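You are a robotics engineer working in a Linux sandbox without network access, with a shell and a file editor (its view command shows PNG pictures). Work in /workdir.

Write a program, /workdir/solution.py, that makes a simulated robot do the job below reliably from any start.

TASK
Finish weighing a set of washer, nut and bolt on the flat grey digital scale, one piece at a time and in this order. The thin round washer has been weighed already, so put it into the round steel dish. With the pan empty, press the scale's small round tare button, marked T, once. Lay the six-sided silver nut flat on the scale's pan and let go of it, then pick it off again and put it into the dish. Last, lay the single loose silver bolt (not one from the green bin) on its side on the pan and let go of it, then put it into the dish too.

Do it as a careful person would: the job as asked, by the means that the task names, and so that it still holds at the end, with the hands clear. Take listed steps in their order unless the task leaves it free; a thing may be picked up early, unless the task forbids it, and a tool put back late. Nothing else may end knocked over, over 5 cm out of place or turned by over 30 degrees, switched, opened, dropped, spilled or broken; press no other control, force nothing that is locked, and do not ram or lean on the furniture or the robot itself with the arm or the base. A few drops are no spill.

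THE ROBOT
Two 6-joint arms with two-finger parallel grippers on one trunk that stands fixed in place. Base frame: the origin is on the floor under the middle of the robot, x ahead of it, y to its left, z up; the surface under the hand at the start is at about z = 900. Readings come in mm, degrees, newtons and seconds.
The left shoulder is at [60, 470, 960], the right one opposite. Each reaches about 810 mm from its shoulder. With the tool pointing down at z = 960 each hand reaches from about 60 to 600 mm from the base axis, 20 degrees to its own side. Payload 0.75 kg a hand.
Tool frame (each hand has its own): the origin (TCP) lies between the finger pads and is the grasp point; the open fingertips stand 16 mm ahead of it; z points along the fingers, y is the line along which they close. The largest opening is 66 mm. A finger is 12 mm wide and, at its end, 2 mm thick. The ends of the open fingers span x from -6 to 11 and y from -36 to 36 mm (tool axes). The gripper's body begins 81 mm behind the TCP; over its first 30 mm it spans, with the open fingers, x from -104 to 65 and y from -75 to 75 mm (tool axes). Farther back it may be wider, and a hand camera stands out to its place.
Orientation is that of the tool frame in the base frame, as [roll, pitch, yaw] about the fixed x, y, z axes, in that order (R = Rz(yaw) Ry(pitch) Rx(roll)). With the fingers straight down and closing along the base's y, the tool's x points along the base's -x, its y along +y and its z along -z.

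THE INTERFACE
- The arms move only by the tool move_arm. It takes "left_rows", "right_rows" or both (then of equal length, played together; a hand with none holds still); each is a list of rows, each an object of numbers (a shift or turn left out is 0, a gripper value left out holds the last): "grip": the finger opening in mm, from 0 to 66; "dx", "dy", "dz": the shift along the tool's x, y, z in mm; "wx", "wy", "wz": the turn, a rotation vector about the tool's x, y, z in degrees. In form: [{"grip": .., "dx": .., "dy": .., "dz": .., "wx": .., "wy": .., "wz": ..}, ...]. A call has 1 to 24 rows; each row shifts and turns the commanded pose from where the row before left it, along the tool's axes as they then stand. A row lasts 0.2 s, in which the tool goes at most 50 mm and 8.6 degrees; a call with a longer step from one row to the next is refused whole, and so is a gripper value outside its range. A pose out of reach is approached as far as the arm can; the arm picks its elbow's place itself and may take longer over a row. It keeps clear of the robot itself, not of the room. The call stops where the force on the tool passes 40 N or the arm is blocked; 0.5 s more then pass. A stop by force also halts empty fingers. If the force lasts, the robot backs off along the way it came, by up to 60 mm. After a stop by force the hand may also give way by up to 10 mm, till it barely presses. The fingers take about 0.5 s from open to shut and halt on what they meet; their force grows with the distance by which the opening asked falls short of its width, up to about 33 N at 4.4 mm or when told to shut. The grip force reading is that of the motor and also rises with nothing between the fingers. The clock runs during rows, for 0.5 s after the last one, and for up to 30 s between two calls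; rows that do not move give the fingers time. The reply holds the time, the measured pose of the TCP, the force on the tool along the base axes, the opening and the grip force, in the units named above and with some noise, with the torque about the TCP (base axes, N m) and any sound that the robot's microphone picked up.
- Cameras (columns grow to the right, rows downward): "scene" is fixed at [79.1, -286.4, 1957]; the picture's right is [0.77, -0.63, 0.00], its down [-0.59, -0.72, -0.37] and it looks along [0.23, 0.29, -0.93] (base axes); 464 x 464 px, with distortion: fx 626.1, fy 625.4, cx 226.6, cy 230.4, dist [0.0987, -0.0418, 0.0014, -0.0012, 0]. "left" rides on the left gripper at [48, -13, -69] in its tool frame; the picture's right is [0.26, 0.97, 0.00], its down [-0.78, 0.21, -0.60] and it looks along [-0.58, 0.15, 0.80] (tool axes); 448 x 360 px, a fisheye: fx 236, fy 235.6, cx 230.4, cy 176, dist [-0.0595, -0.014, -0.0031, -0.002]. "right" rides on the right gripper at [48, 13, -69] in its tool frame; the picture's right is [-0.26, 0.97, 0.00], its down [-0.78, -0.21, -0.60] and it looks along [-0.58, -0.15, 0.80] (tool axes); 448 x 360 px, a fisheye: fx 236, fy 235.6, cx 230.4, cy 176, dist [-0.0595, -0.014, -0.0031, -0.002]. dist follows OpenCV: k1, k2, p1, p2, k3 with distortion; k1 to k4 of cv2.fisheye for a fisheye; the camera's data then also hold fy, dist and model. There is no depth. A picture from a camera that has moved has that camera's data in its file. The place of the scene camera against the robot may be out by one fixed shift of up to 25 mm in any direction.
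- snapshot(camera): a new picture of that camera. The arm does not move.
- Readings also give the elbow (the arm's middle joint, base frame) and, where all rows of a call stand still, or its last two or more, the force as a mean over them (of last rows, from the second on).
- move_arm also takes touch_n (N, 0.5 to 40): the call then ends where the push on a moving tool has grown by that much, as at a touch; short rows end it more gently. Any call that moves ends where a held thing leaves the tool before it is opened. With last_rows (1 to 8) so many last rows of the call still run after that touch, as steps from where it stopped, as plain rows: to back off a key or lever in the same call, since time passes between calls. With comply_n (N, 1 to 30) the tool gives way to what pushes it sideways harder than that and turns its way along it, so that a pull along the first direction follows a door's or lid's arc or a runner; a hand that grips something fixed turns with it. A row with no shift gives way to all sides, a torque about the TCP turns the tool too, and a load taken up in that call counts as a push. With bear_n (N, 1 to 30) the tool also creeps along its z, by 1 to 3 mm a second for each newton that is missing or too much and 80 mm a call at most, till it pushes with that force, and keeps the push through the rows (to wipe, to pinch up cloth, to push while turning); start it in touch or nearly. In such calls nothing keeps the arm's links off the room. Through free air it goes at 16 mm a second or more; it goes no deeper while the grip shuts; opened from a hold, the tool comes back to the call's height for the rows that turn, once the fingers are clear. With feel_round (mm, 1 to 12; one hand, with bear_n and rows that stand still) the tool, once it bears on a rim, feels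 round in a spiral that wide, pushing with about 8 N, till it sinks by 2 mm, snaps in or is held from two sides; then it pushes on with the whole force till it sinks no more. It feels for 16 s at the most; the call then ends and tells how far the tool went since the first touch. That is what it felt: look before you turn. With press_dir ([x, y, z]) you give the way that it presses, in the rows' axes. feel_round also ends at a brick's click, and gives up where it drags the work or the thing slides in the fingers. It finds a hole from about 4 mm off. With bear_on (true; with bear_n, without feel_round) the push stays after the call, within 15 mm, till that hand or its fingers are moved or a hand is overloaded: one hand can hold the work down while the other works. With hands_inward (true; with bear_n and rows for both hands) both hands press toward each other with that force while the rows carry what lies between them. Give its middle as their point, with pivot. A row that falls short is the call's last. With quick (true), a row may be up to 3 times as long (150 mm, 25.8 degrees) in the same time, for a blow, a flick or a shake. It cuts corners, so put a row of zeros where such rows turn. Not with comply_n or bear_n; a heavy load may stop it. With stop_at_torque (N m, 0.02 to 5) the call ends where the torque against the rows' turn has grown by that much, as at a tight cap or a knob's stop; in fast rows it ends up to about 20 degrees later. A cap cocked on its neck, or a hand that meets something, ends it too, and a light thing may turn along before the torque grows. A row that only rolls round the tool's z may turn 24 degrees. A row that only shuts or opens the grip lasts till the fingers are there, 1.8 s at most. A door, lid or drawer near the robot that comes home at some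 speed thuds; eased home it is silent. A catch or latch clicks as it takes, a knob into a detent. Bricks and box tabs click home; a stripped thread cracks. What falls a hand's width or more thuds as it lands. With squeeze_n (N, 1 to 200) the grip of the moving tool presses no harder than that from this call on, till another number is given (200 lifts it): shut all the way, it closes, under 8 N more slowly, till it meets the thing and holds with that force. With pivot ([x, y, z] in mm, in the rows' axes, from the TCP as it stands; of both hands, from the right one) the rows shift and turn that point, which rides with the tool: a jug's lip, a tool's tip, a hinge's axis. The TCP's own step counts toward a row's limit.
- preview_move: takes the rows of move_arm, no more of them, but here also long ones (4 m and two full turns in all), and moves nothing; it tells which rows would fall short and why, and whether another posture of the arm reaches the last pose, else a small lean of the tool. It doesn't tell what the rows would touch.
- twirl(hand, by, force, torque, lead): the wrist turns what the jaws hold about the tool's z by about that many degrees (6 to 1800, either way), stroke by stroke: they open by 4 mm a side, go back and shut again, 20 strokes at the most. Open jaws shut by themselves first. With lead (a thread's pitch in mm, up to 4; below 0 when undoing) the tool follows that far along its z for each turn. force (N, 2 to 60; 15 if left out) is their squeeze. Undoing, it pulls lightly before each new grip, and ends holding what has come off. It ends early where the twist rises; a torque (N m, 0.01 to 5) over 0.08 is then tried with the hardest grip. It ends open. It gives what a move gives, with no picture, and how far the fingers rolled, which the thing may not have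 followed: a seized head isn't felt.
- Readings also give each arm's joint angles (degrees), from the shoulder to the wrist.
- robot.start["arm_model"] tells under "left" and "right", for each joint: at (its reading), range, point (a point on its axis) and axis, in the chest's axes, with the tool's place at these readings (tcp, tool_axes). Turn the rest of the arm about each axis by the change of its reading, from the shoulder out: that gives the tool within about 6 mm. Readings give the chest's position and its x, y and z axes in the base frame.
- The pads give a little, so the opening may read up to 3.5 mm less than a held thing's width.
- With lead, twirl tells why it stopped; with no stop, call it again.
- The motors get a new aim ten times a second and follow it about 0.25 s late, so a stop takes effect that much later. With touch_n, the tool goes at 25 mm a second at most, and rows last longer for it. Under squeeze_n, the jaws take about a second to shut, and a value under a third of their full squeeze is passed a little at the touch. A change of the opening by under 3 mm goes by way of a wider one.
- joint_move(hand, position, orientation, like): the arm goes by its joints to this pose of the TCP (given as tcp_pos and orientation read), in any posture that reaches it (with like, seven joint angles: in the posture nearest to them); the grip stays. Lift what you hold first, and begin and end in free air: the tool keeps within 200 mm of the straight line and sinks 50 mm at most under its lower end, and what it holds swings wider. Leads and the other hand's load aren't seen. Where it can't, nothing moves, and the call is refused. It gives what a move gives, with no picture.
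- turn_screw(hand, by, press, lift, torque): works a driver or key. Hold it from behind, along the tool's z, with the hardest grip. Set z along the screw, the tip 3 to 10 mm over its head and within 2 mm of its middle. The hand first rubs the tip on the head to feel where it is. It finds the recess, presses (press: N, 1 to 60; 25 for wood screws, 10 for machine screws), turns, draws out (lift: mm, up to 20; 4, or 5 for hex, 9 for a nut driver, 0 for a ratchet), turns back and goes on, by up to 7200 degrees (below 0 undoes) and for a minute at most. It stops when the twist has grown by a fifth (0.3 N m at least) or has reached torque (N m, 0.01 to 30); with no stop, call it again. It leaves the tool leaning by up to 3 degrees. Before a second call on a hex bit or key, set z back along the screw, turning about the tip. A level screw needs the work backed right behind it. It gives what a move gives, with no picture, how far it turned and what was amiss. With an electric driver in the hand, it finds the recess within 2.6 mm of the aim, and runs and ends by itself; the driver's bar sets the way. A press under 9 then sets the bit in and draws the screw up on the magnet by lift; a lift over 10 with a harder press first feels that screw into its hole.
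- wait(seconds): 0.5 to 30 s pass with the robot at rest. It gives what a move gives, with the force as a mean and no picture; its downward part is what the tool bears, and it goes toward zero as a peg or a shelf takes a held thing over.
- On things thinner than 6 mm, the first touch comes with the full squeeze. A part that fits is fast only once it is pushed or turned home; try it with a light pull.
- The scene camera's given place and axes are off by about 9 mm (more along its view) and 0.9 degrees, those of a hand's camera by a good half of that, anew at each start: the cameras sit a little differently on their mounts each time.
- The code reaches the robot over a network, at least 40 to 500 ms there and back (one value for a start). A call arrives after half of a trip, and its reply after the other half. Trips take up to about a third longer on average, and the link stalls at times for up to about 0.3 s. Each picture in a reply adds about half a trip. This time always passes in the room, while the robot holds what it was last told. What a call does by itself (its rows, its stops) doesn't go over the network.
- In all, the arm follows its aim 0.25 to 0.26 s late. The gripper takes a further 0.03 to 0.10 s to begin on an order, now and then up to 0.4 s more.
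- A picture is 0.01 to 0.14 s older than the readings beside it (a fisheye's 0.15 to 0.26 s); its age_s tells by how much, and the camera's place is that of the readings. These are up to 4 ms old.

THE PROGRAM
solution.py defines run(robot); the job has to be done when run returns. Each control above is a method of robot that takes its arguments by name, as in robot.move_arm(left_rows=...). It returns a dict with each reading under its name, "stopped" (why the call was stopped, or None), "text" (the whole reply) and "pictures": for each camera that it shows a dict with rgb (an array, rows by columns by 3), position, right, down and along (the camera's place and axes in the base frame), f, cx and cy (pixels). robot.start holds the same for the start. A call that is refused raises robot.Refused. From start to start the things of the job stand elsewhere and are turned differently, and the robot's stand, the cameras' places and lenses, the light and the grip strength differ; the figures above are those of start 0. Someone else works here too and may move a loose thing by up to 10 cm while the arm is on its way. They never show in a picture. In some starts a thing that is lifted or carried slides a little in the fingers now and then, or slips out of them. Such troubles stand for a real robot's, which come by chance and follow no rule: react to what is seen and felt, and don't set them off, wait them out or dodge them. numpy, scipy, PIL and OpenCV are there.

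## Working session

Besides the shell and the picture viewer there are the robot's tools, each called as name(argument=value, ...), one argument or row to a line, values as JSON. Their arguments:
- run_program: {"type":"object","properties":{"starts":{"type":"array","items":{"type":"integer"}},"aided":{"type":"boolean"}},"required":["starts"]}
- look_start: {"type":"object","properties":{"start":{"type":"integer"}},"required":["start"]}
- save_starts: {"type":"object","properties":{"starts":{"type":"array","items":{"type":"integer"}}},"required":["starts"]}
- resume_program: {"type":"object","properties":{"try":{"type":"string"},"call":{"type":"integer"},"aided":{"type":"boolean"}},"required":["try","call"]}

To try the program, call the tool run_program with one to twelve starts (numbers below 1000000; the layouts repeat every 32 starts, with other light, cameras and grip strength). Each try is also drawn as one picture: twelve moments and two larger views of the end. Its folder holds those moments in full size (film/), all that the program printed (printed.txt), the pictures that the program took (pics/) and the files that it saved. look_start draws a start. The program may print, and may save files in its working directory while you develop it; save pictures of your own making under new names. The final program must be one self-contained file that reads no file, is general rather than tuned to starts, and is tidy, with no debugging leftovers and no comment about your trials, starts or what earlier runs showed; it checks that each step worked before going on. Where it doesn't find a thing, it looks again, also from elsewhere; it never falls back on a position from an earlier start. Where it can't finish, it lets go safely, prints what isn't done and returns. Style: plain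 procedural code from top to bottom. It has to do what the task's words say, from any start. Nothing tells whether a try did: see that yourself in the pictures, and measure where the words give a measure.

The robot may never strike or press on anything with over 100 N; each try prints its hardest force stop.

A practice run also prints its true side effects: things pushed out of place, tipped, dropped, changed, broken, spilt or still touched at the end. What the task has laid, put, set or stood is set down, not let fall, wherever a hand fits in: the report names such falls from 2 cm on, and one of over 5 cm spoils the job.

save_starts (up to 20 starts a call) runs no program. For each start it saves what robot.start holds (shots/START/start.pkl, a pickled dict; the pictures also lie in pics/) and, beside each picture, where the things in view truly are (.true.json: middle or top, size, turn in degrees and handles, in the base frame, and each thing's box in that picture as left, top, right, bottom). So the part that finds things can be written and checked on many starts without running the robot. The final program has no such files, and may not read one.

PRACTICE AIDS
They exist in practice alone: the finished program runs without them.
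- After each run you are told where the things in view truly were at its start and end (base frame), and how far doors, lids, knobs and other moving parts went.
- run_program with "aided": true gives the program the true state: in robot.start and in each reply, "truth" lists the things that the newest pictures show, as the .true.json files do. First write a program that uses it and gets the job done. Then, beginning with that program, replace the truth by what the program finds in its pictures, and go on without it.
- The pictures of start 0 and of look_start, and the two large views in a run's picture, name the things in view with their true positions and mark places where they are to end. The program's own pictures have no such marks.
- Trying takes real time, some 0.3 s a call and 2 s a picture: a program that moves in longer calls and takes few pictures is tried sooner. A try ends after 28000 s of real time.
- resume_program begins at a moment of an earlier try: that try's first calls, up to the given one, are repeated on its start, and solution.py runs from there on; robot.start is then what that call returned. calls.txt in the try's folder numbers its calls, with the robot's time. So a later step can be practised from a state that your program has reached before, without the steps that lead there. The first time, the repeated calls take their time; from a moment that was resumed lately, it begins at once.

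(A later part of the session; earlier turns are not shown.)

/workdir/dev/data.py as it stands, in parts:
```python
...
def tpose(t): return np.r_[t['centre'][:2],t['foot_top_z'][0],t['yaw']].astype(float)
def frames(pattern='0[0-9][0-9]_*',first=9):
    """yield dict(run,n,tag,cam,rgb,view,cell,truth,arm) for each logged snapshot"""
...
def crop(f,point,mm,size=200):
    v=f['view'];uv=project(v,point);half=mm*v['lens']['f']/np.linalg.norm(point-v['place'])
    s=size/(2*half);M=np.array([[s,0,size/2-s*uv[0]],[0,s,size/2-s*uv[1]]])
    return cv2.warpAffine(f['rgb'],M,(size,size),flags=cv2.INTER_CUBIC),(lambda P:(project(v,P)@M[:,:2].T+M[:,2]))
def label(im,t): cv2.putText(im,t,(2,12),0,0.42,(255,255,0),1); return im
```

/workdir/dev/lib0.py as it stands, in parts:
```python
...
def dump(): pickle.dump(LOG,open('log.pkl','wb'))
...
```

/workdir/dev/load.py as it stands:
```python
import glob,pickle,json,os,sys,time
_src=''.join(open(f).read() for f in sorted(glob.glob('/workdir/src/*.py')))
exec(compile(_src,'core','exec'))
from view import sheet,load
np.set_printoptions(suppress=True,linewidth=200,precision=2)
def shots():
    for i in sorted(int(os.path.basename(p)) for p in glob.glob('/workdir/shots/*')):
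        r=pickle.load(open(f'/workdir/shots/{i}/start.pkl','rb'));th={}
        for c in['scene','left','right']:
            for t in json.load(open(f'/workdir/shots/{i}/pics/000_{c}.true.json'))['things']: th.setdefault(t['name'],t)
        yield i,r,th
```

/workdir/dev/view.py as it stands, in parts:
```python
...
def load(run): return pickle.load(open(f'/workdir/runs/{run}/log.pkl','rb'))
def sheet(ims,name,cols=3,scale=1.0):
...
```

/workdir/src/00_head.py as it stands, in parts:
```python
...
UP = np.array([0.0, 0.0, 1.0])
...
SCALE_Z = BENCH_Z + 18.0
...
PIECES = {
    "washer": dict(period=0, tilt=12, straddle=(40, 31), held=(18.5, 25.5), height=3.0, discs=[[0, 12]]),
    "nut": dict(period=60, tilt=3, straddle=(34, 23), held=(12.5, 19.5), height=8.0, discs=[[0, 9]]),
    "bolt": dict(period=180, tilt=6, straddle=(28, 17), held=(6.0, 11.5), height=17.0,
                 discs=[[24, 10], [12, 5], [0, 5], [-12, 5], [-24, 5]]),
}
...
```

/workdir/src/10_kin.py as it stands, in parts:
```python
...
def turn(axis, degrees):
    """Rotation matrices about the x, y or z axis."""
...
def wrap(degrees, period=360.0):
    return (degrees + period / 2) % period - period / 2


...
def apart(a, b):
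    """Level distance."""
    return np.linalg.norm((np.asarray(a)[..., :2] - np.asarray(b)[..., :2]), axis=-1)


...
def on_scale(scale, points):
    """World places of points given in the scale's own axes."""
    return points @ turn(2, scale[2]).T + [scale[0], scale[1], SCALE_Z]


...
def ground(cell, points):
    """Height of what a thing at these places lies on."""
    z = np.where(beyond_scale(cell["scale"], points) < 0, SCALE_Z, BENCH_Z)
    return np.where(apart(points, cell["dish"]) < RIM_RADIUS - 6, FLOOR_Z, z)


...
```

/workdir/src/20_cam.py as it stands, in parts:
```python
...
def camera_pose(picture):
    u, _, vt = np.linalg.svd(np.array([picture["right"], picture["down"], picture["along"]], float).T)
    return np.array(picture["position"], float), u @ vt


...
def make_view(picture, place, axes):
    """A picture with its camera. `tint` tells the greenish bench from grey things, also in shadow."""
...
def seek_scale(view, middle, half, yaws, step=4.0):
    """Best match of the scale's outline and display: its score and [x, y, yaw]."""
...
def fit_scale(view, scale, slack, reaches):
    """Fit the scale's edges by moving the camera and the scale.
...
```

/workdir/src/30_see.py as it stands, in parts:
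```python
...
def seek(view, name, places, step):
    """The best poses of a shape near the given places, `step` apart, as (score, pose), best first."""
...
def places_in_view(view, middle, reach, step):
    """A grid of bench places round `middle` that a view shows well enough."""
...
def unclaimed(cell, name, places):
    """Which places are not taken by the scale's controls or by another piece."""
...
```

run_program(
  starts=[32,34,36,37,38,39],
  aided=true,
)

```text
start 32: the program ran to its end; ended at 173 s after 93 calls; force stops 0; side effects: none; picture: runs/010_start32/film.png
truly, at the start (base frame, mm): washer middle [471.0, -65.0, 919.0], turned -98.0 degrees; steel parts dish middle [302.0, -46.0, 915.0], turned -177.0 degrees; digital scale tare button middle [425.0, 86.0, 919.0], slid to -0.0 (shut 0.0, open 2.0); nut middle [426.0, -162.0, 904.0], turned 138.0 degrees; digital scale pan top [480.0, -18.0, 918.0], turned 180.0 degrees; bolt middle [279.0, 162.0, 909.0], turned 65.0 degrees; beige nutrunner bit middle [531.0, -169.0, 1003.0], turned to 0.0 degrees (shut 0.0, open 360.0); digital scale middle [480.0, 0.0, 909.0], turned 180.0 degrees; work bench fixture clamp middle [637.0, 3.0, 1013.0], turned to 31.0 degrees (shut 0.0, open 95.0); latch plate left screw middle [585.0, -280.0, 915.0], turned to 0.0 degrees (shut 0.0, open 1080.0); latch plate middle [571.0, -300.0, 906.0], turned 0.0 degrees; latch plate right screw middle [585.0, -320.0, 915.0], turned to 0.0 degrees (shut 0.0, open 1080.0)
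truly, at the end (base frame, mm): washer middle [289.0, -68.0, 905.0], turned -76.0 degrees; steel parts dish middle [302.0, -46.0, 915.0], turned -177.0 degrees; digital scale tare button middle [425.0, 87.0, 919.0], slid to -0.0 (shut 0.0, open 2.0); nut middle [315.0, -57.0, 908.0], turned -179.0 degrees; digital scale pan top [480.0, -17.0, 918.0], turned 180.0 degrees; bolt middle [296.0, -34.0, 913.0], turned 29.0 degrees; latch plate middle [576.0, -450.0, 906.0], turned 0.0 degrees; link arm middle [617.0, -570.0, 907.0], turned 0.0 degrees; link arm middle [617.0, -625.0, 907.0], turned 0.0 degrees; tester on key middle [640.0, 675.0, 952.0], slid to -0.0 (shut 0.0, open 2.0); link arm middle [617.0, -680.0, 907.0], turned 0.0 degrees; rubber stamp middle [560.0, -790.0, 939.0], turned 0.0 degrees; tester zero key middle [640.0, 715.0, 952.0], slid to -0.0 (shut 0.0, open 2.0); black link arm bush middle [660.0, -570.0, 920.0], slid to 0.0 (shut 0.0, open 10.0); blue link arm bush middle [660.0, -625.0, 920.0], slid to 0.0 (shut 0.0, open 10.0); silver link arm bush middle [660.0, -680.0, 920.0], slid to 0.0 (shut 0.0, open 10.0)
truly, parts that move: digital scale tare button slides from 0 (shut) to 2 (open) mm: -0 at the start, -0 to 2 on the way, -0 at the end; beige nutrunner bit turns from 0 (shut) to 360 (open) degrees: 0 at the start, 0 to 0 on the way, 0 at the end; work bench fixture clamp turns from 0 (shut) to 95 (open) degrees: 31 at the start, 31 to 31 on the way, 31 at the end; latch plate left screw turns from 0 (shut) to 1080 (open) degrees: 0 at the start, 0 to 0 on the way, 0 at the end; latch plate right screw turns from 0 (shut) to 1080 (open) degrees: 0 at the start, 0 to 0 on the way, 0 at the end; tester on key slides from 0 (shut) to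 2 (open) mm: -0 at the start, -0 to -0 on the way, -0 at the end; tester zero key slides from 0 (shut) to 2 (open) mm: -0 at the start, -0 to -0 on the way, -0 at the end; blue link arm bush slides from 0 (shut) to 10 (open) mm: 0 at the start, 0 to 0 on the way, 0 at the end
   9.5 plan_transfer washer dish right [471.0, -65.0, 918.0, 22.0, 15.0] 40
  23.6 calibrate right [0.9, -0.0, 0.1, -1.6, -0.9, -1.2, -0.3, 0.7, 0.6] 4
  49.5 move_piece washer dish done
  49.5 plan_press right [425.0, 86.0, 921.0, 30.0, 35.0]
  58.4 SOUND click
  60.6 plan_transfer nut pan right [426.0, -162.0, 900.0, 378.0, 40.0] 34
  87.7 move_piece nut pan done
  87.7 plan_transfer nut dish right [478.0, -16.0, 918.0, 406.0, 25.0] 34
 110.6 move_piece nut dish done
 110.6 plan_transfer bolt pan right [279.0, 162.0, 900.0, 65.0, 30.0] 28
 143.3 move_piece bolt pan done
 143.3 plan_transfer bolt dish right [481.0, -16.0, 918.0, 44.0, 25.0] 28
 166.7 move_piece bolt dish done

start 34: the program ran to its end; ended at 189 s after 98 calls; force stops 0; side effects: none; picture: runs/010_start34/film.png
truly, at the start (base frame, mm): washer middle [463.0, 36.0, 919.0], turned -26.0 degrees; steel parts dish middle [304.0, 49.0, 915.0], turned 171.0 degrees; digital scale tare button middle [425.0, 86.0, 919.0], slid to -0.0 (shut 0.0, open 2.0); nut middle [286.0, -140.0, 904.0], turned 32.0 degrees; digital scale pan top [480.0, -18.0, 918.0], turned 180.0 degrees; bolt middle [445.0, 227.0, 909.0], turned -98.0 degrees; beige nutrunner bit middle [531.0, -169.0, 1003.0], turned to 0.0 degrees (shut 0.0, open 360.0); digital scale middle [480.0, 0.0, 909.0], turned 180.0 degrees; work bench fixture clamp middle [637.0, 3.0, 1013.0], turned to 31.0 degrees (shut 0.0, open 95.0); latch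 plate middle [571.0, -300.0, 906.0], turned 0.0 degrees
truly, at the end (base frame, mm): washer middle [323.0, 32.0, 905.0], turned -30.0 degrees; steel parts dish middle [304.0, 49.0, 915.0], turned 171.0 degrees; digital scale tare button middle [425.0, 86.0, 919.0], slid to -0.0 (shut 0.0, open 2.0); nut middle [299.0, 36.0, 908.0], turned 75.0 degrees; digital scale pan top [480.0, -18.0, 918.0], turned -180.0 degrees; bolt middle [305.0, 64.0, 913.0], turned 164.0 degrees; latch plate middle [576.0, -450.0, 906.0], turned 0.0 degrees; link arm middle [617.0, -570.0, 907.0], turned 0.0 degrees; link arm middle [617.0, -625.0, 907.0], turned 0.0 degrees; tester on key middle [640.0, 675.0, 952.0], slid to -0.0 (shut 0.0, open 2.0); link arm middle [617.0, -680.0, 907.0], turned 0.0 degrees; rubber stamp middle [560.0, -790.0, 939.0], turned 0.0 degrees; black link arm bush middle [660.0, -570.0, 920.0], slid to 0.0 (shut 0.0, open 10.0); tester zero key middle [640.0, 715.0, 952.0], slid to -0.0 (shut 0.0, open 2.0); blue link arm bush middle [660.0, -625.0, 920.0], slid to 0.0 (shut 0.0, open 10.0); silver link arm bush middle [660.0, -680.0, 920.0], slid to 0.0 (shut 0.0, open 10.0)
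truly, parts that move: digital scale tare button slides from 0 (shut) to 2 (open) mm: -0 at the start, -0 to 2 on the way, -0 at the end; beige nutrunner bit turns from 0 (shut) to 360 (open) degrees: 0 at the start, 0 to 0 on the way, 0 at the end; work bench fixture clamp turns from 0 (shut) to 95 (open) degrees: 31 at the start, 31 to 31 on the way, 31 at the end; tester on key slides from 0 (shut) to 2 (open) mm: -0 at the start, -0 to -0 on the way, -0 at the end; tester zero key slides from 0 (shut) to 2 (open) mm: -0 at the start, -0 to -0 on the way, -0 at the end; latch plate left screw turns from 0 (shut) to 1080 (open) degrees: 0 at the start, 0 to 0 on the way, 0 at the end; silver link arm bush slides from 0 (shut) to 10 (open) mm: 0 at the start, 0 to 0 on the way, 0 at the end; work bench fixture swing stop turns from -90 (shut) to 0 (open) degrees: -90 at the start, -90 to -90 on the way, -90 at the end
   8.9 plan_transfer washer dish left [463.0, 36.0, 918.0, 304.0, 20.0] 40
  24.6 calibrate left [0.1, 0.2, 0.1, 0.2, 0.8, 0.9, 2.5, -1.3, 2.2] 4
  31.9 find washer d 97.7 z [918.0, 921.0] tilt 0
  34.4 search washer
  34.4 pick_up washer dish FAILED
  34.4 plan_transfer washer dish left [475.0, -61.0, 918.0, 317.0, 35.0] 40
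  58.8 move_piece washer dish done
  58.8 plan_press left [425.0, 86.0, 921.0, 300.0, 5.0]
  67.3 SOUND click
  69.4 plan_transfer nut pan left [286.0, -140.0, 900.0, 272.0, 30.0] 34
  98.0 move_piece nut pan done
  98.0 plan_transfer nut dish left [480.0, -17.0, 918.0, 315.0, 30.0] 34
 121.7 move_piece nut dish done
 121.7 plan_transfer bolt pan left [445.0, 227.0, 900.0, 82.0, 40.0] 28
 158.5 move_piece bolt pan done
 158.5 plan_transfer bolt dish left [481.0, -18.0, 918.0, 314.0, 30.0] 28
 182.8 move_piece bolt dish done

start 36: the program ran to its end; ended at 168 s after 91 calls; force stops 0; side effects: none; picture: runs/010_start36/film.png
truly, at the start (base frame, mm): washer middle [455.0, -78.0, 919.0], turned -146.0 degrees; steel parts dish middle [318.0, -52.0, 915.0], turned -2.0 degrees; digital scale tare button middle [425.0, 36.0, 919.0], slid to -0.0 (shut 0.0, open 2.0); nut middle [292.0, -218.0, 904.0], turned -110.0 degrees; digital scale pan top [480.0, -68.0, 918.0], turned 180.0 degrees; bolt middle [336.0, 74.0, 909.0], turned -92.0 degrees; beige nutrunner bit middle [531.0, -219.0, 1003.0], turned to 0.0 degrees (shut 0.0, open 360.0); digital scale middle [480.0, -50.0, 909.0], turned 180.0 degrees; work bench fixture clamp middle [637.0, -47.0, 1013.0], turned to 31.0 degrees (shut 0.0, open 95.0); latch plate left screw middle [585.0, -330.0, 915.0], turned to 0.0 degrees (shut 0.0, open 1080.0); latch plate middle [571.0, -350.0, 906.0], turned 0.0 degrees
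truly, at the end (base frame, mm): washer middle [306.0, -79.0, 905.0], turned -120.0 degrees; steel parts dish middle [318.0, -52.0, 915.0], turned -2.0 degrees; digital scale tare button middle [425.0, 37.0, 919.0], slid to -0.0 (shut 0.0, open 2.0); nut middle [301.0, -53.0, 908.0], turned -45.0 degrees; digital scale pan top [480.0, -67.0, 918.0], turned -180.0 degrees; bolt middle [332.0, -53.0, 913.0], turned -91.0 degrees; latch plate middle [576.0, -500.0, 906.0], turned 0.0 degrees; tester on key middle [640.0, 625.0, 952.0], slid to -0.0 (shut 0.0, open 2.0); link arm middle [617.0, -620.0, 907.0], turned 0.0 degrees; tester zero key middle [640.0, 665.0, 952.0], slid to -0.0 (shut 0.0, open 2.0); link arm middle [617.0, -675.0, 907.0], turned 0.0 degrees; black link arm bush middle [660.0, -620.0, 920.0], slid to 0.0 (shut 0.0, open 10.0); latch plate middle [571.0, -350.0, 906.0], turned 0.0 degrees; link arm middle [617.0, -730.0, 907.0], turned 0.0 degrees; blue link arm bush middle [660.0, -675.0, 920.0], slid to 0.0 (shut 0.0, open 10.0); latch plate left screw middle [585.0, -330.0, 915.0], turned to 0.0 degrees (shut 0.0, open 1080.0)
truly, parts that move: digital scale tare button slides from 0 (shut) to 2 (open) mm: -0 at the start, -0 to 2 on the way, -0 at the end; beige nutrunner bit turns from 0 (shut) to 360 (open) degrees: 0 at the start, 0 to 0 on the way, 0 at the end; work bench fixture clamp turns from 0 (shut) to 95 (open) degrees: 31 at the start, 31 to 31 on the way, 31 at the end; latch plate left screw turns from 0 (shut) to 1080 (open) degrees: 0 at the start, 0 to 0 on the way, 0 at the end; tester on key slides from 0 (shut) to 2 (open) mm: -0 at the start, -0 to -0 on the way, -0 at the end; tester zero key slides from 0 (shut) to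 2 (open) mm: -0 at the start, -0 to -0 on the way, -0 at the end; blue link arm bush slides from 0 (shut) to 10 (open) mm: 0 at the start, 0 to 0 on the way, 0 at the end; latch plate left washer slides from 0 (shut) to 4 (open) mm: 0 at the start, 0 to 0 on the way, 0 at the end
   9.2 plan_transfer washer dish right [455.0, -78.0, 918.0, 34.0, 20.0] 40
  22.1 calibrate right [0.6, -0.2, 0.1, -3.2, 1.6, 1.2, 3.1, 6.0, -3.5] 4
  46.2 move_piece washer dish done
  46.2 plan_press right [425.0, 36.0, 921.0, 30.0, 40.0]
  55.1 SOUND click
  57.3 plan_transfer nut pan right [292.0, -218.0, 900.0, 70.0, 10.0] 34
  85.1 move_piece nut pan done
  85.1 plan_transfer nut dish right [462.0, -69.0, 918.0, 0.0, 25.0] 34
 110.7 move_piece nut dish done
 110.7 plan_transfer bolt pan right [336.0, 74.0, 900.0, 88.0, 20.0] 28
 137.5 move_piece bolt pan done
 137.5 plan_transfer bolt dish right [464.0, -69.0, 918.0, 43.0, 25.0] 28
 159.6 move_piece bolt dish done

start 37: the program ran to its end; ended at 247 s after 108 calls; force stops 0; side effects: none; picture: runs/010_start37/film.png
truly, at the start (base frame, mm): washer middle [442.0, -164.0, 919.0], turned 21.0 degrees; steel parts dish middle [323.0, -44.0, 915.0], turned -91.0 degrees; digital scale tare button middle [425.0, -14.0, 919.0], slid to -0.0 (shut 0.0, open 2.0); nut middle [340.0, -192.0, 904.0], turned 30.0 degrees; digital scale pan top [480.0, -118.0, 918.0], turned 180.0 degrees; bolt middle [389.0, 154.0, 909.0], turned 114.0 degrees; beige nutrunner bit middle [531.0, -269.0, 1003.0], turned to 0.0 degrees (shut 0.0, open 360.0); digital scale middle [480.0, -100.0, 909.0], turned 180.0 degrees; latch plate middle [571.0, -400.0, 906.0], turned 0.0 degrees; latch plate right screw middle [585.0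, -420.0, 915.0], turned to 0.0 degrees (shut 0.0, open 1080.0); work bench fixture clamp middle [637.0, -97.0, 1013.0], turned to 31.0 degrees (shut 0.0, open 95.0); latch plate middle [576.0, -550.0, 906.0], turned 0.0 degrees; latch plate middle [696.0, -405.0, 906.0], turned 0.0 degrees
truly, at the end (base frame, mm): washer middle [339.0, -26.0, 905.0], turned 106.0 degrees; steel parts dish middle [323.0, -44.0, 915.0], turned -91.0 degrees; digital scale tare button middle [425.0, -13.0, 919.0], slid to -0.0 (shut 0.0, open 2.0); nut middle [339.0, -49.0, 908.0], turned 121.0 degrees; digital scale pan top [480.0, -117.0, 918.0], turned -180.0 degrees; bolt middle [312.0, -53.0, 913.0], turned 121.0 degrees; latch plate middle [576.0, -550.0, 906.0], turned 0.0 degrees; latch plate right screw middle [590.0, -570.0, 915.0], turned to 0.0 degrees (shut 0.0, open 1080.0); latch plate middle [571.0, -400.0, 906.0], turned 0.0 degrees; link arm middle [617.0, -670.0, 907.0], turned 0.0 degrees; beige nutrunner bit middle [531.0, -269.0, 1003.0], turned to 0.0 degrees (shut 0.0, open 360.0); link arm middle [617.0, -725.0, 907.0], turned 0.0 degrees; black link arm bush middle [660.0, -670.0, 920.0], slid to 0.0 (shut 0.0, open 10.0); blue link arm bush middle [660.0, -725.0, 920.0], slid to 0.0 (shut 0.0, open 10.0); link arm middle [617.0, -780.0, 907.0], turned 0.0 degrees; latch plate middle [696.0, -555.0, 906.0], turned 0.0 degrees
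truly, parts that move: digital scale tare button slides from 0 (shut) to 2 (open) mm: -0 at the start, -0 to 2 on the way, -0 at the end; beige nutrunner bit turns from 0 (shut) to 360 (open) degrees: 0 at the start, 0 to 0 on the way, 0 at the end; latch plate right screw turns from 0 (shut) to 1080 (open) degrees: 0 at the start, 0 to 0 on the way, 0 at the end; work bench fixture clamp turns from 0 (shut) to 95 (open) degrees: 31 at the start, 31 to 31 on the way, 31 at the end; tester on key slides from 0 (shut) to 2 (open) mm: -0 at the start, -0 to -0 on the way, -0 at the end; tester zero key slides from 0 (shut) to 2 (open) mm: -0 at the start, -0 to -0 on the way, -0 at the end; work bench fixture swing stop turns from -90 (shut) to 0 (open) degrees: -90 at the start, -90 to -90 on the way, -90 at the end; latch plate left screw turns from 0 (shut) to 1080 (open) degrees: 0 at the start, 0 to 0 on the way, 0 at the end
   9.1 plan_transfer washer dish right [442.0, -164.0, 918.0, 366.0, 35.0] 40
  24.0 calibrate right [-0.5, -0.4, -0.3, 4.0, 2.0, 1.9, 9.8, -7.4, -1.9] 4
  33.1 find washer d 63.0 z [918.0, 921.0] tilt 0
  36.4 search washer
  36.4 pick_up washer dish FAILED
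  36.4 plan_transfer washer dish right [505.0, -165.0, 918.0, 320.0, 45.0] 40
  68.4 move_piece washer dish done
  68.4 plan_press right [425.0, -14.0, 921.0, 0.0, 20.0]
  80.0 SOUND click
  82.7 plan_transfer nut pan right [340.0, -192.0, 900.0, 30.0, 5.0] 34
 113.7 move_piece nut pan done
 113.7 plan_transfer nut dish right [461.0, -102.0, 918.0, 359.0, 25.0] 34
 144.6 move_piece nut dish done
 144.6 plan_transfer bolt pan left [389.0, 154.0, 900.0, 294.0, 35.0] 28
 167.0 calibrate left [-1.7, -1.0, 0.7, 2.5, -2.7, -2.2, -0.3, -0.7, -3.8] 4
 205.4 move_piece bolt pan done
 205.4 plan_transfer bolt dish left [445.0, -99.0, 918.0, 300.0, 40.0] 28
 238.2 move_piece bolt dish done

start 38: the program ran to its end; ended at 189 s after 102 calls; force stops 0; side effects: none; picture: runs/010_start38/film.png
truly, at the start (base frame, mm): washer middle [421.0, -20.0, 919.0], turned 135.0 degrees; steel parts dish middle [318.0, -39.0, 915.0], turned 179.0 degrees; digital scale tare button middle [425.0, 86.0, 919.0], slid to -0.0 (shut 0.0, open 2.0); nut middle [379.0, -166.0, 904.0], turned 22.0 degrees; digital scale pan top [480.0, -18.0, 918.0], turned 180.0 degrees; bolt middle [383.0, 238.0, 909.0], turned 51.0 degrees; beige nutrunner bit middle [531.0, -169.0, 1003.0], turned to 0.0 degrees (shut 0.0, open 360.0); digital scale middle [480.0, 0.0, 909.0], turned 180.0 degrees; work bench fixture clamp middle [637.0, 3.0, 1013.0], turned to 31.0 degrees (shut 0.0, open 95.0); latch plate left screw middle [585.0, -280.0, 915.0], turned to 0.0 degrees (shut 0.0, open 1080.0); latch plate middle [571.0, -300.0, 906.0], turned 0.0 degrees; latch plate right screw middle [585.0, -320.0, 915.0], turned to 0.0 degrees (shut 0.0, open 1080.0)
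truly, at the end (base frame, mm): washer middle [307.0, -63.0, 905.0], turned 162.0 degrees; steel parts dish middle [318.0, -39.0, 915.0], turned 179.0 degrees; digital scale tare button middle [425.0, 86.0, 919.0], slid to -0.0 (shut 0.0, open 2.0); nut middle [300.0, -40.0, 908.0], turned 60.0 degrees; digital scale pan top [480.0, -18.0, 918.0], turned -180.0 degrees; bolt middle [331.0, -26.0, 913.0], turned -61.0 degrees; latch plate middle [576.0, -450.0, 906.0], turned 0.0 degrees; link arm middle [617.0, -570.0, 907.0], turned 0.0 degrees; link arm middle [617.0, -625.0, 907.0], turned 0.0 degrees; link arm middle [617.0, -680.0, 907.0], turned 0.0 degrees; rubber stamp middle [560.0, -790.0, 939.0], turned 0.0 degrees; black link arm bush middle [660.0, -570.0, 920.0], slid to 0.0 (shut 0.0, open 10.0); blue link arm bush middle [660.0, -625.0, 920.0], slid to 0.0 (shut 0.0, open 10.0); silver link arm bush middle [660.0, -680.0, 920.0], slid to 0.0 (shut 0.0, open 10.0); latch plate right screw middle [585.0, -320.0, 915.0], turned to 0.0 degrees (shut 0.0, open 1080.0); microfibre cloth middle [676.0, 461.0, 903.0]
truly, parts that move: digital scale tare button slides from 0 (shut) to 2 (open) mm: -0 at the start, -0 to 2 on the way, -0 at the end; beige nutrunner bit turns from 0 (shut) to 360 (open) degrees: 0 at the start, 0 to 0 on the way, 0 at the end; work bench fixture clamp turns from 0 (shut) to 95 (open) degrees: 31 at the start, 31 to 31 on the way, 31 at the end; latch plate left screw turns from 0 (shut) to 1080 (open) degrees: 0 at the start, 0 to 0 on the way, 0 at the end; latch plate right screw turns from 0 (shut) to 1080 (open) degrees: 0 at the start, 0 to 0 on the way, 0 at the end; tester on key slides from 0 (shut) to 2 (open) mm: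 -0 at the start, -0 to -0 on the way, -0 at the end; blue link arm bush slides from 0 (shut) to 10 (open) mm: 0 at the start, 0 to 0 on the way, 0 at the end; silver link arm bush slides from 0 (shut) to 10 (open) mm: 0 at the start, 0 to 0 on the way, 0 at the end
   8.9 plan_transfer washer dish right [421.0, -20.0, 918.0, 405.0, 15.0] 40
  22.0 calibrate right [0.0, -0.3, -0.1, -0.8, -0.4, -1.4, -2.6, 2.7, -5.4] 4
  45.9 move_piece washer dish done
  45.9 plan_press right [425.0, 86.0, 921.0, 45.0, 40.0]
  54.0 SOUND click
  56.2 plan_transfer nut pan right [379.0, -166.0, 900.0, 22.0, 20.0] 34
  82.3 move_piece nut pan done
  82.3 plan_transfer nut dish right [464.0, -17.0, 918.0, 45.0, 20.0] 34
 105.0 move_piece nut dish done
 105.0 plan_transfer bolt pan left [383.0, 238.0, 900.0, 51.0, 25.0] 28
 123.3 calibrate left [0.8, 0.4, 0.2, -2.0, -1.6, 2.1, -5.8, 0.6, 2.8] 4
 160.6 move_piece bolt pan done
 160.6 plan_transfer bolt dish left [460.0, -2.0, 918.0, -46.0, 25.0] 28
 182.0 move_piece bolt dish done

start 39: the program ran to its end; ended at 209 s after 102 calls; force stops 0; side effects: none; picture: runs/010_start39/film.png
truly, at the start (base frame, mm): washer middle [562.0, -14.0, 919.0], turned 66.0 degrees; steel parts dish middle [375.0, -50.0, 915.0], turned 0.0 degrees; digital scale tare button middle [475.0, 36.0, 919.0], slid to -0.0 (shut 0.0, open 2.0); nut middle [368.0, -224.0, 904.0], turned 95.0 degrees; digital scale pan top [530.0, -68.0, 918.0], turned -180.0 degrees; bolt middle [423.0, 184.0, 909.0], turned 71.0 degrees; digital scale middle [530.0, -50.0, 909.0], turned -180.0 degrees; beige nutrunner bit middle [581.0, -219.0, 1003.0], turned to 0.0 degrees (shut 0.0, open 360.0); work bench fixture clamp middle [687.0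, -47.0, 1013.0], turned to 31.0 degrees (shut 0.0, open 95.0)
truly, at the end (base frame, mm): washer middle [393.0, -33.0, 905.0], turned 60.0 degrees; steel parts dish middle [375.0, -50.0, 915.0], turned 0.0 degrees; digital scale tare button middle [475.0, 36.0, 919.0], slid to -0.0 (shut 0.0, open 2.0); nut middle [369.0, -38.0, 908.0], turned 105.0 degrees; digital scale pan top [530.0, -68.0, 918.0], turned -180.0 degrees; bolt middle [368.0, -61.0, 913.0], turned -31.0 degrees; latch plate middle [626.0, -500.0, 906.0], turned 0.0 degrees; link arm middle [667.0, -620.0, 907.0], turned 0.0 degrees; link arm middle [667.0, -675.0, 907.0], turned 0.0 degrees; latch plate middle [621.0, -350.0, 906.0], turned 0.0 degrees; black link arm bush middle [710.0, -620.0, 920.0], slid to 0.0 (shut 0.0, open 10.0); link arm middle [667.0, -730.0, 907.0], turned 0.0 degrees; rubber stamp middle [610.0, -840.0, 939.0], turned 0.0 degrees; blue link arm bush middle [710.0, -675.0, 920.0], slid to 0.0 (shut 0.0, open 10.0); beige nutrunner bit middle [581.0, -219.0, 1003.0], turned to 0.0 degrees (shut 0.0, open 360.0); silver link arm bush middle [710.0, -730.0, 920.0], slid to 0.0 (shut 0.0, open 10.0)
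truly, parts that move: digital scale tare button slides from 0 (shut) to 2 (open) mm: -0 at the start, -0 to 2 on the way, -0 at the end; beige nutrunner bit turns from 0 (shut) to 360 (open) degrees: 0 at the start, 0 to 0 on the way, 0 at the end; work bench fixture clamp turns from 0 (shut) to 95 (open) degrees: 31 at the start, 31 to 31 on the way, 31 at the end; blue link arm bush slides from 0 (shut) to 10 (open) mm: 0 at the start, 0 to 0 on the way, 0 at the end; silver link arm bush slides from 0 (shut) to 10 (open) mm: 0 at the start, 0 to 0 on the way, 0 at the end; work bench fixture swing stop turns from -90 (shut) to 0 (open) degrees: -90 at the start, -90 to -90 on the way, -90 at the end; latch plate left screw turns from 0 (shut) to 1080 (open) degrees: 0 at the start, 0 to 0 on the way, 0 at the end; latch plate left washer slides from 0 (shut) to 4 (open) mm: 0 at the start, 0 to 0 on the way, 0 at the end
   9.4 plan_transfer washer dish right [562.0, -14.0, 918.0, 411.0, 40.0] 40
  24.6 calibrate right [0.3, -0.4, 0.6, 0.4, 1.4, -0.2, 9.7, -2.5, -1.3] 4
  52.2 move_piece washer dish done
  52.2 plan_press right [475.0, 36.0, 921.0, 30.0, 40.0]
  61.9 SOUND click
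  64.2 plan_transfer nut pan right [368.0, -224.0, 900.0, 395.0, 20.0] 34
  94.5 move_piece nut pan done
  94.5 plan_transfer nut dish right [513.0, -68.0, 918.0, 405.0, 20.0] 34
 117.7 move_piece nut dish done
 117.7 plan_transfer bolt pan left [423.0, 184.0, 900.0, 71.0, 40.0] 28
 137.0 calibrate left [0.0, 0.4, -0.2, 2.0, -0.8, -0.3, -8.3, -6.8, -0.2] 4
 178.0 move_piece bolt pan done
 178.0 plan_transfer bolt dish left [495.0, -54.0, 918.0, -32.0, 40.0] 28
 201.5 move_piece bolt dish done
```

```bash
cd /workdir/dev; cat > t13.py <<'E'
import os; os.environ['OMP_NUM_THREADS']=os.environ['OPENBLAS_NUM_THREADS']='1'
from data import *
import multiprocessing as mp
cv2.setNumThreads(1)
if not os.path.exists('/workdir/tmp/S.pkl'):
    F=[f for f in frames() if f['cam']=='scene' and f['tag']=='survey']
    for i,r,th in shots():
        if i>=80 or any(n not in th for n in PIECES): continue
        p=r['pictures']['scene'];v=make_view(p,*camera_pose(p));S=tpose(th['digital scale'])
        cell=dict(scale=np.r_[S[:2],wrap(S[3]-180)],dish=tpose(th['steel parts dish'])[:3],pieces={n:tpose(th[n]) for n in PIECES})
        s,seen=seek_scale(v,cell['scale'],60,np.arange(-4,5,4)); v,seen,e=fit_scale(v,seen,[8,.4,30,10],(5,3,2))
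        R=turn(2,cell['scale'][2]-seen[2]); v.update(place=R@(v['place']-on_scale(seen,0*UP))+on_scale(cell['scale'],0*UP),axes=R@v['axes'])
        vis=[t['name'] for t in json.load(open(f'/workdir/shots/{i}/pics/000_scene.true.json'))['things'] if 'box' in t]
        F.append(dict(run='shot_____%d'%i,n=0,rgb=p['rgb'],view=v,cell=cell,truth=th,vis=vis))
    pickle.dump(F,open('/workdir/tmp/S.pkl','wb'))
F=pickle.load(open('/workdir/tmp/S.pkl','rb'))
NAMES=sys.argv[1].split(',')
def work(i):
    f=F[i];out=[];cell=dict(f['cell'],pieces={})
    for n in NAMES:
        true=f['cell']['pieces'][n] if n!='dish' else cell['dish']
        step=dict(washer=2.5,nut=2.5,bolt=3.5,dish=4)[n]
        t0=time.time();pl=places_in_view(f['view'],cell['scale'],420,step);pl=pl[(pl[:,0]<cell['scale'][0]+85)&(pl[:,0]>230)]
        if n!='dish':
            pl[:,2]=ground(cell,pl);pl=pl[unclaimed(cell,n,pl)&(apart(pl,cell['dish'])>66)&((pl[:,2]==SCALE_Z)==(n=='washer'))]
        hits=seek(f['view'],n,pl,step)
        good=[h for h in hits if apart(h[1],true)<9];bad=[h for h in hits if apart(h[1],true)>(12 if n!='bolt' else 30)]
        out.append((n,'T',good[0][0] if good else 0,i,good[0][1] if good else np.r_[true[:3],0],time.time()-t0,bad[0][0] if bad else 0,apart(good[0][1],true) if good else 0))
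        if bad: out.append((n,'F',bad[0][0],i,bad[0][1],time.time()-t0))
    return out
with mp.Pool(2) as P: R=sum(P.map(work,range(len(F)),1),[])
ims=[]
for n in NAMES:
    T=sorted([r for r in R if r[:2]==(n,'T')],key=lambda r:r[2]);Fa=sorted([r for r in R if r[:2]==(n,'F')],key=lambda r:-r[2])
    print(n,'time %.2f'%np.mean([r[5] for r in T]),len(T),'beaten',sum(r[6]>r[2] for r in T),'err %.1f'%max(r[7] for r in T),'true',np.array([x[2] for x in T[:14]]),'false',np.array([x[2] for x in Fa[:8]]))
    for r in T[:8]+Fa[:4]:
        _,lab,s,i,p=r[:5];f=F[i];im,pr=crop(f,p[:3]+4*UP,dict(washer=25,nut=25,bolt=45,dish=90)[n],130)
        ims.append(label(im,'%s%.2f %s'%(lab,s,f['run'][9:])))
sheet(ims,'a',12)
E
time python3 t13.py washer,nut,bolt,dish
```

```text
washer time 0.32 58 beaten 0 err 6.8 true [0.14 0.32 0.41 0.41 0.41 0.41 0.43 0.44 0.45 0.45 0.45 0.46 0.46 0.46] false [0.17 0.13 0.13 0.12 0.12 0.11 0.11 0.11]
nut time 3.50 58 beaten 28 err 4.9 true [0.   0.   0.   0.   0.15 0.17 0.18 0.18 0.19 0.19 0.19 0.2  0.2  0.2 ] false [0.41 0.32 0.32 0.32 0.31 0.31 0.3  0.3 ]
bolt time 11.70 58 beaten 32 err 8.9 true [0 0 0 0 0 0 0 0 0 0 0 0 0 0] false [0.5  0.45 0.42 0.42 0.41 0.41 0.38 0.38]
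dish time 2.05 58 beaten 0 err 3.1 true [0.25 0.26 0.29 0.33 0.34 0.39 0.41 0.43 0.44 0.46 0.48 0.5  0.5  0.5 ] false [0.38 0.36 0.35 0.35 0.34 0.34 0.34 0.33]
real	8m51.913s
user	16m25.095s
sys	0m2.628s
```

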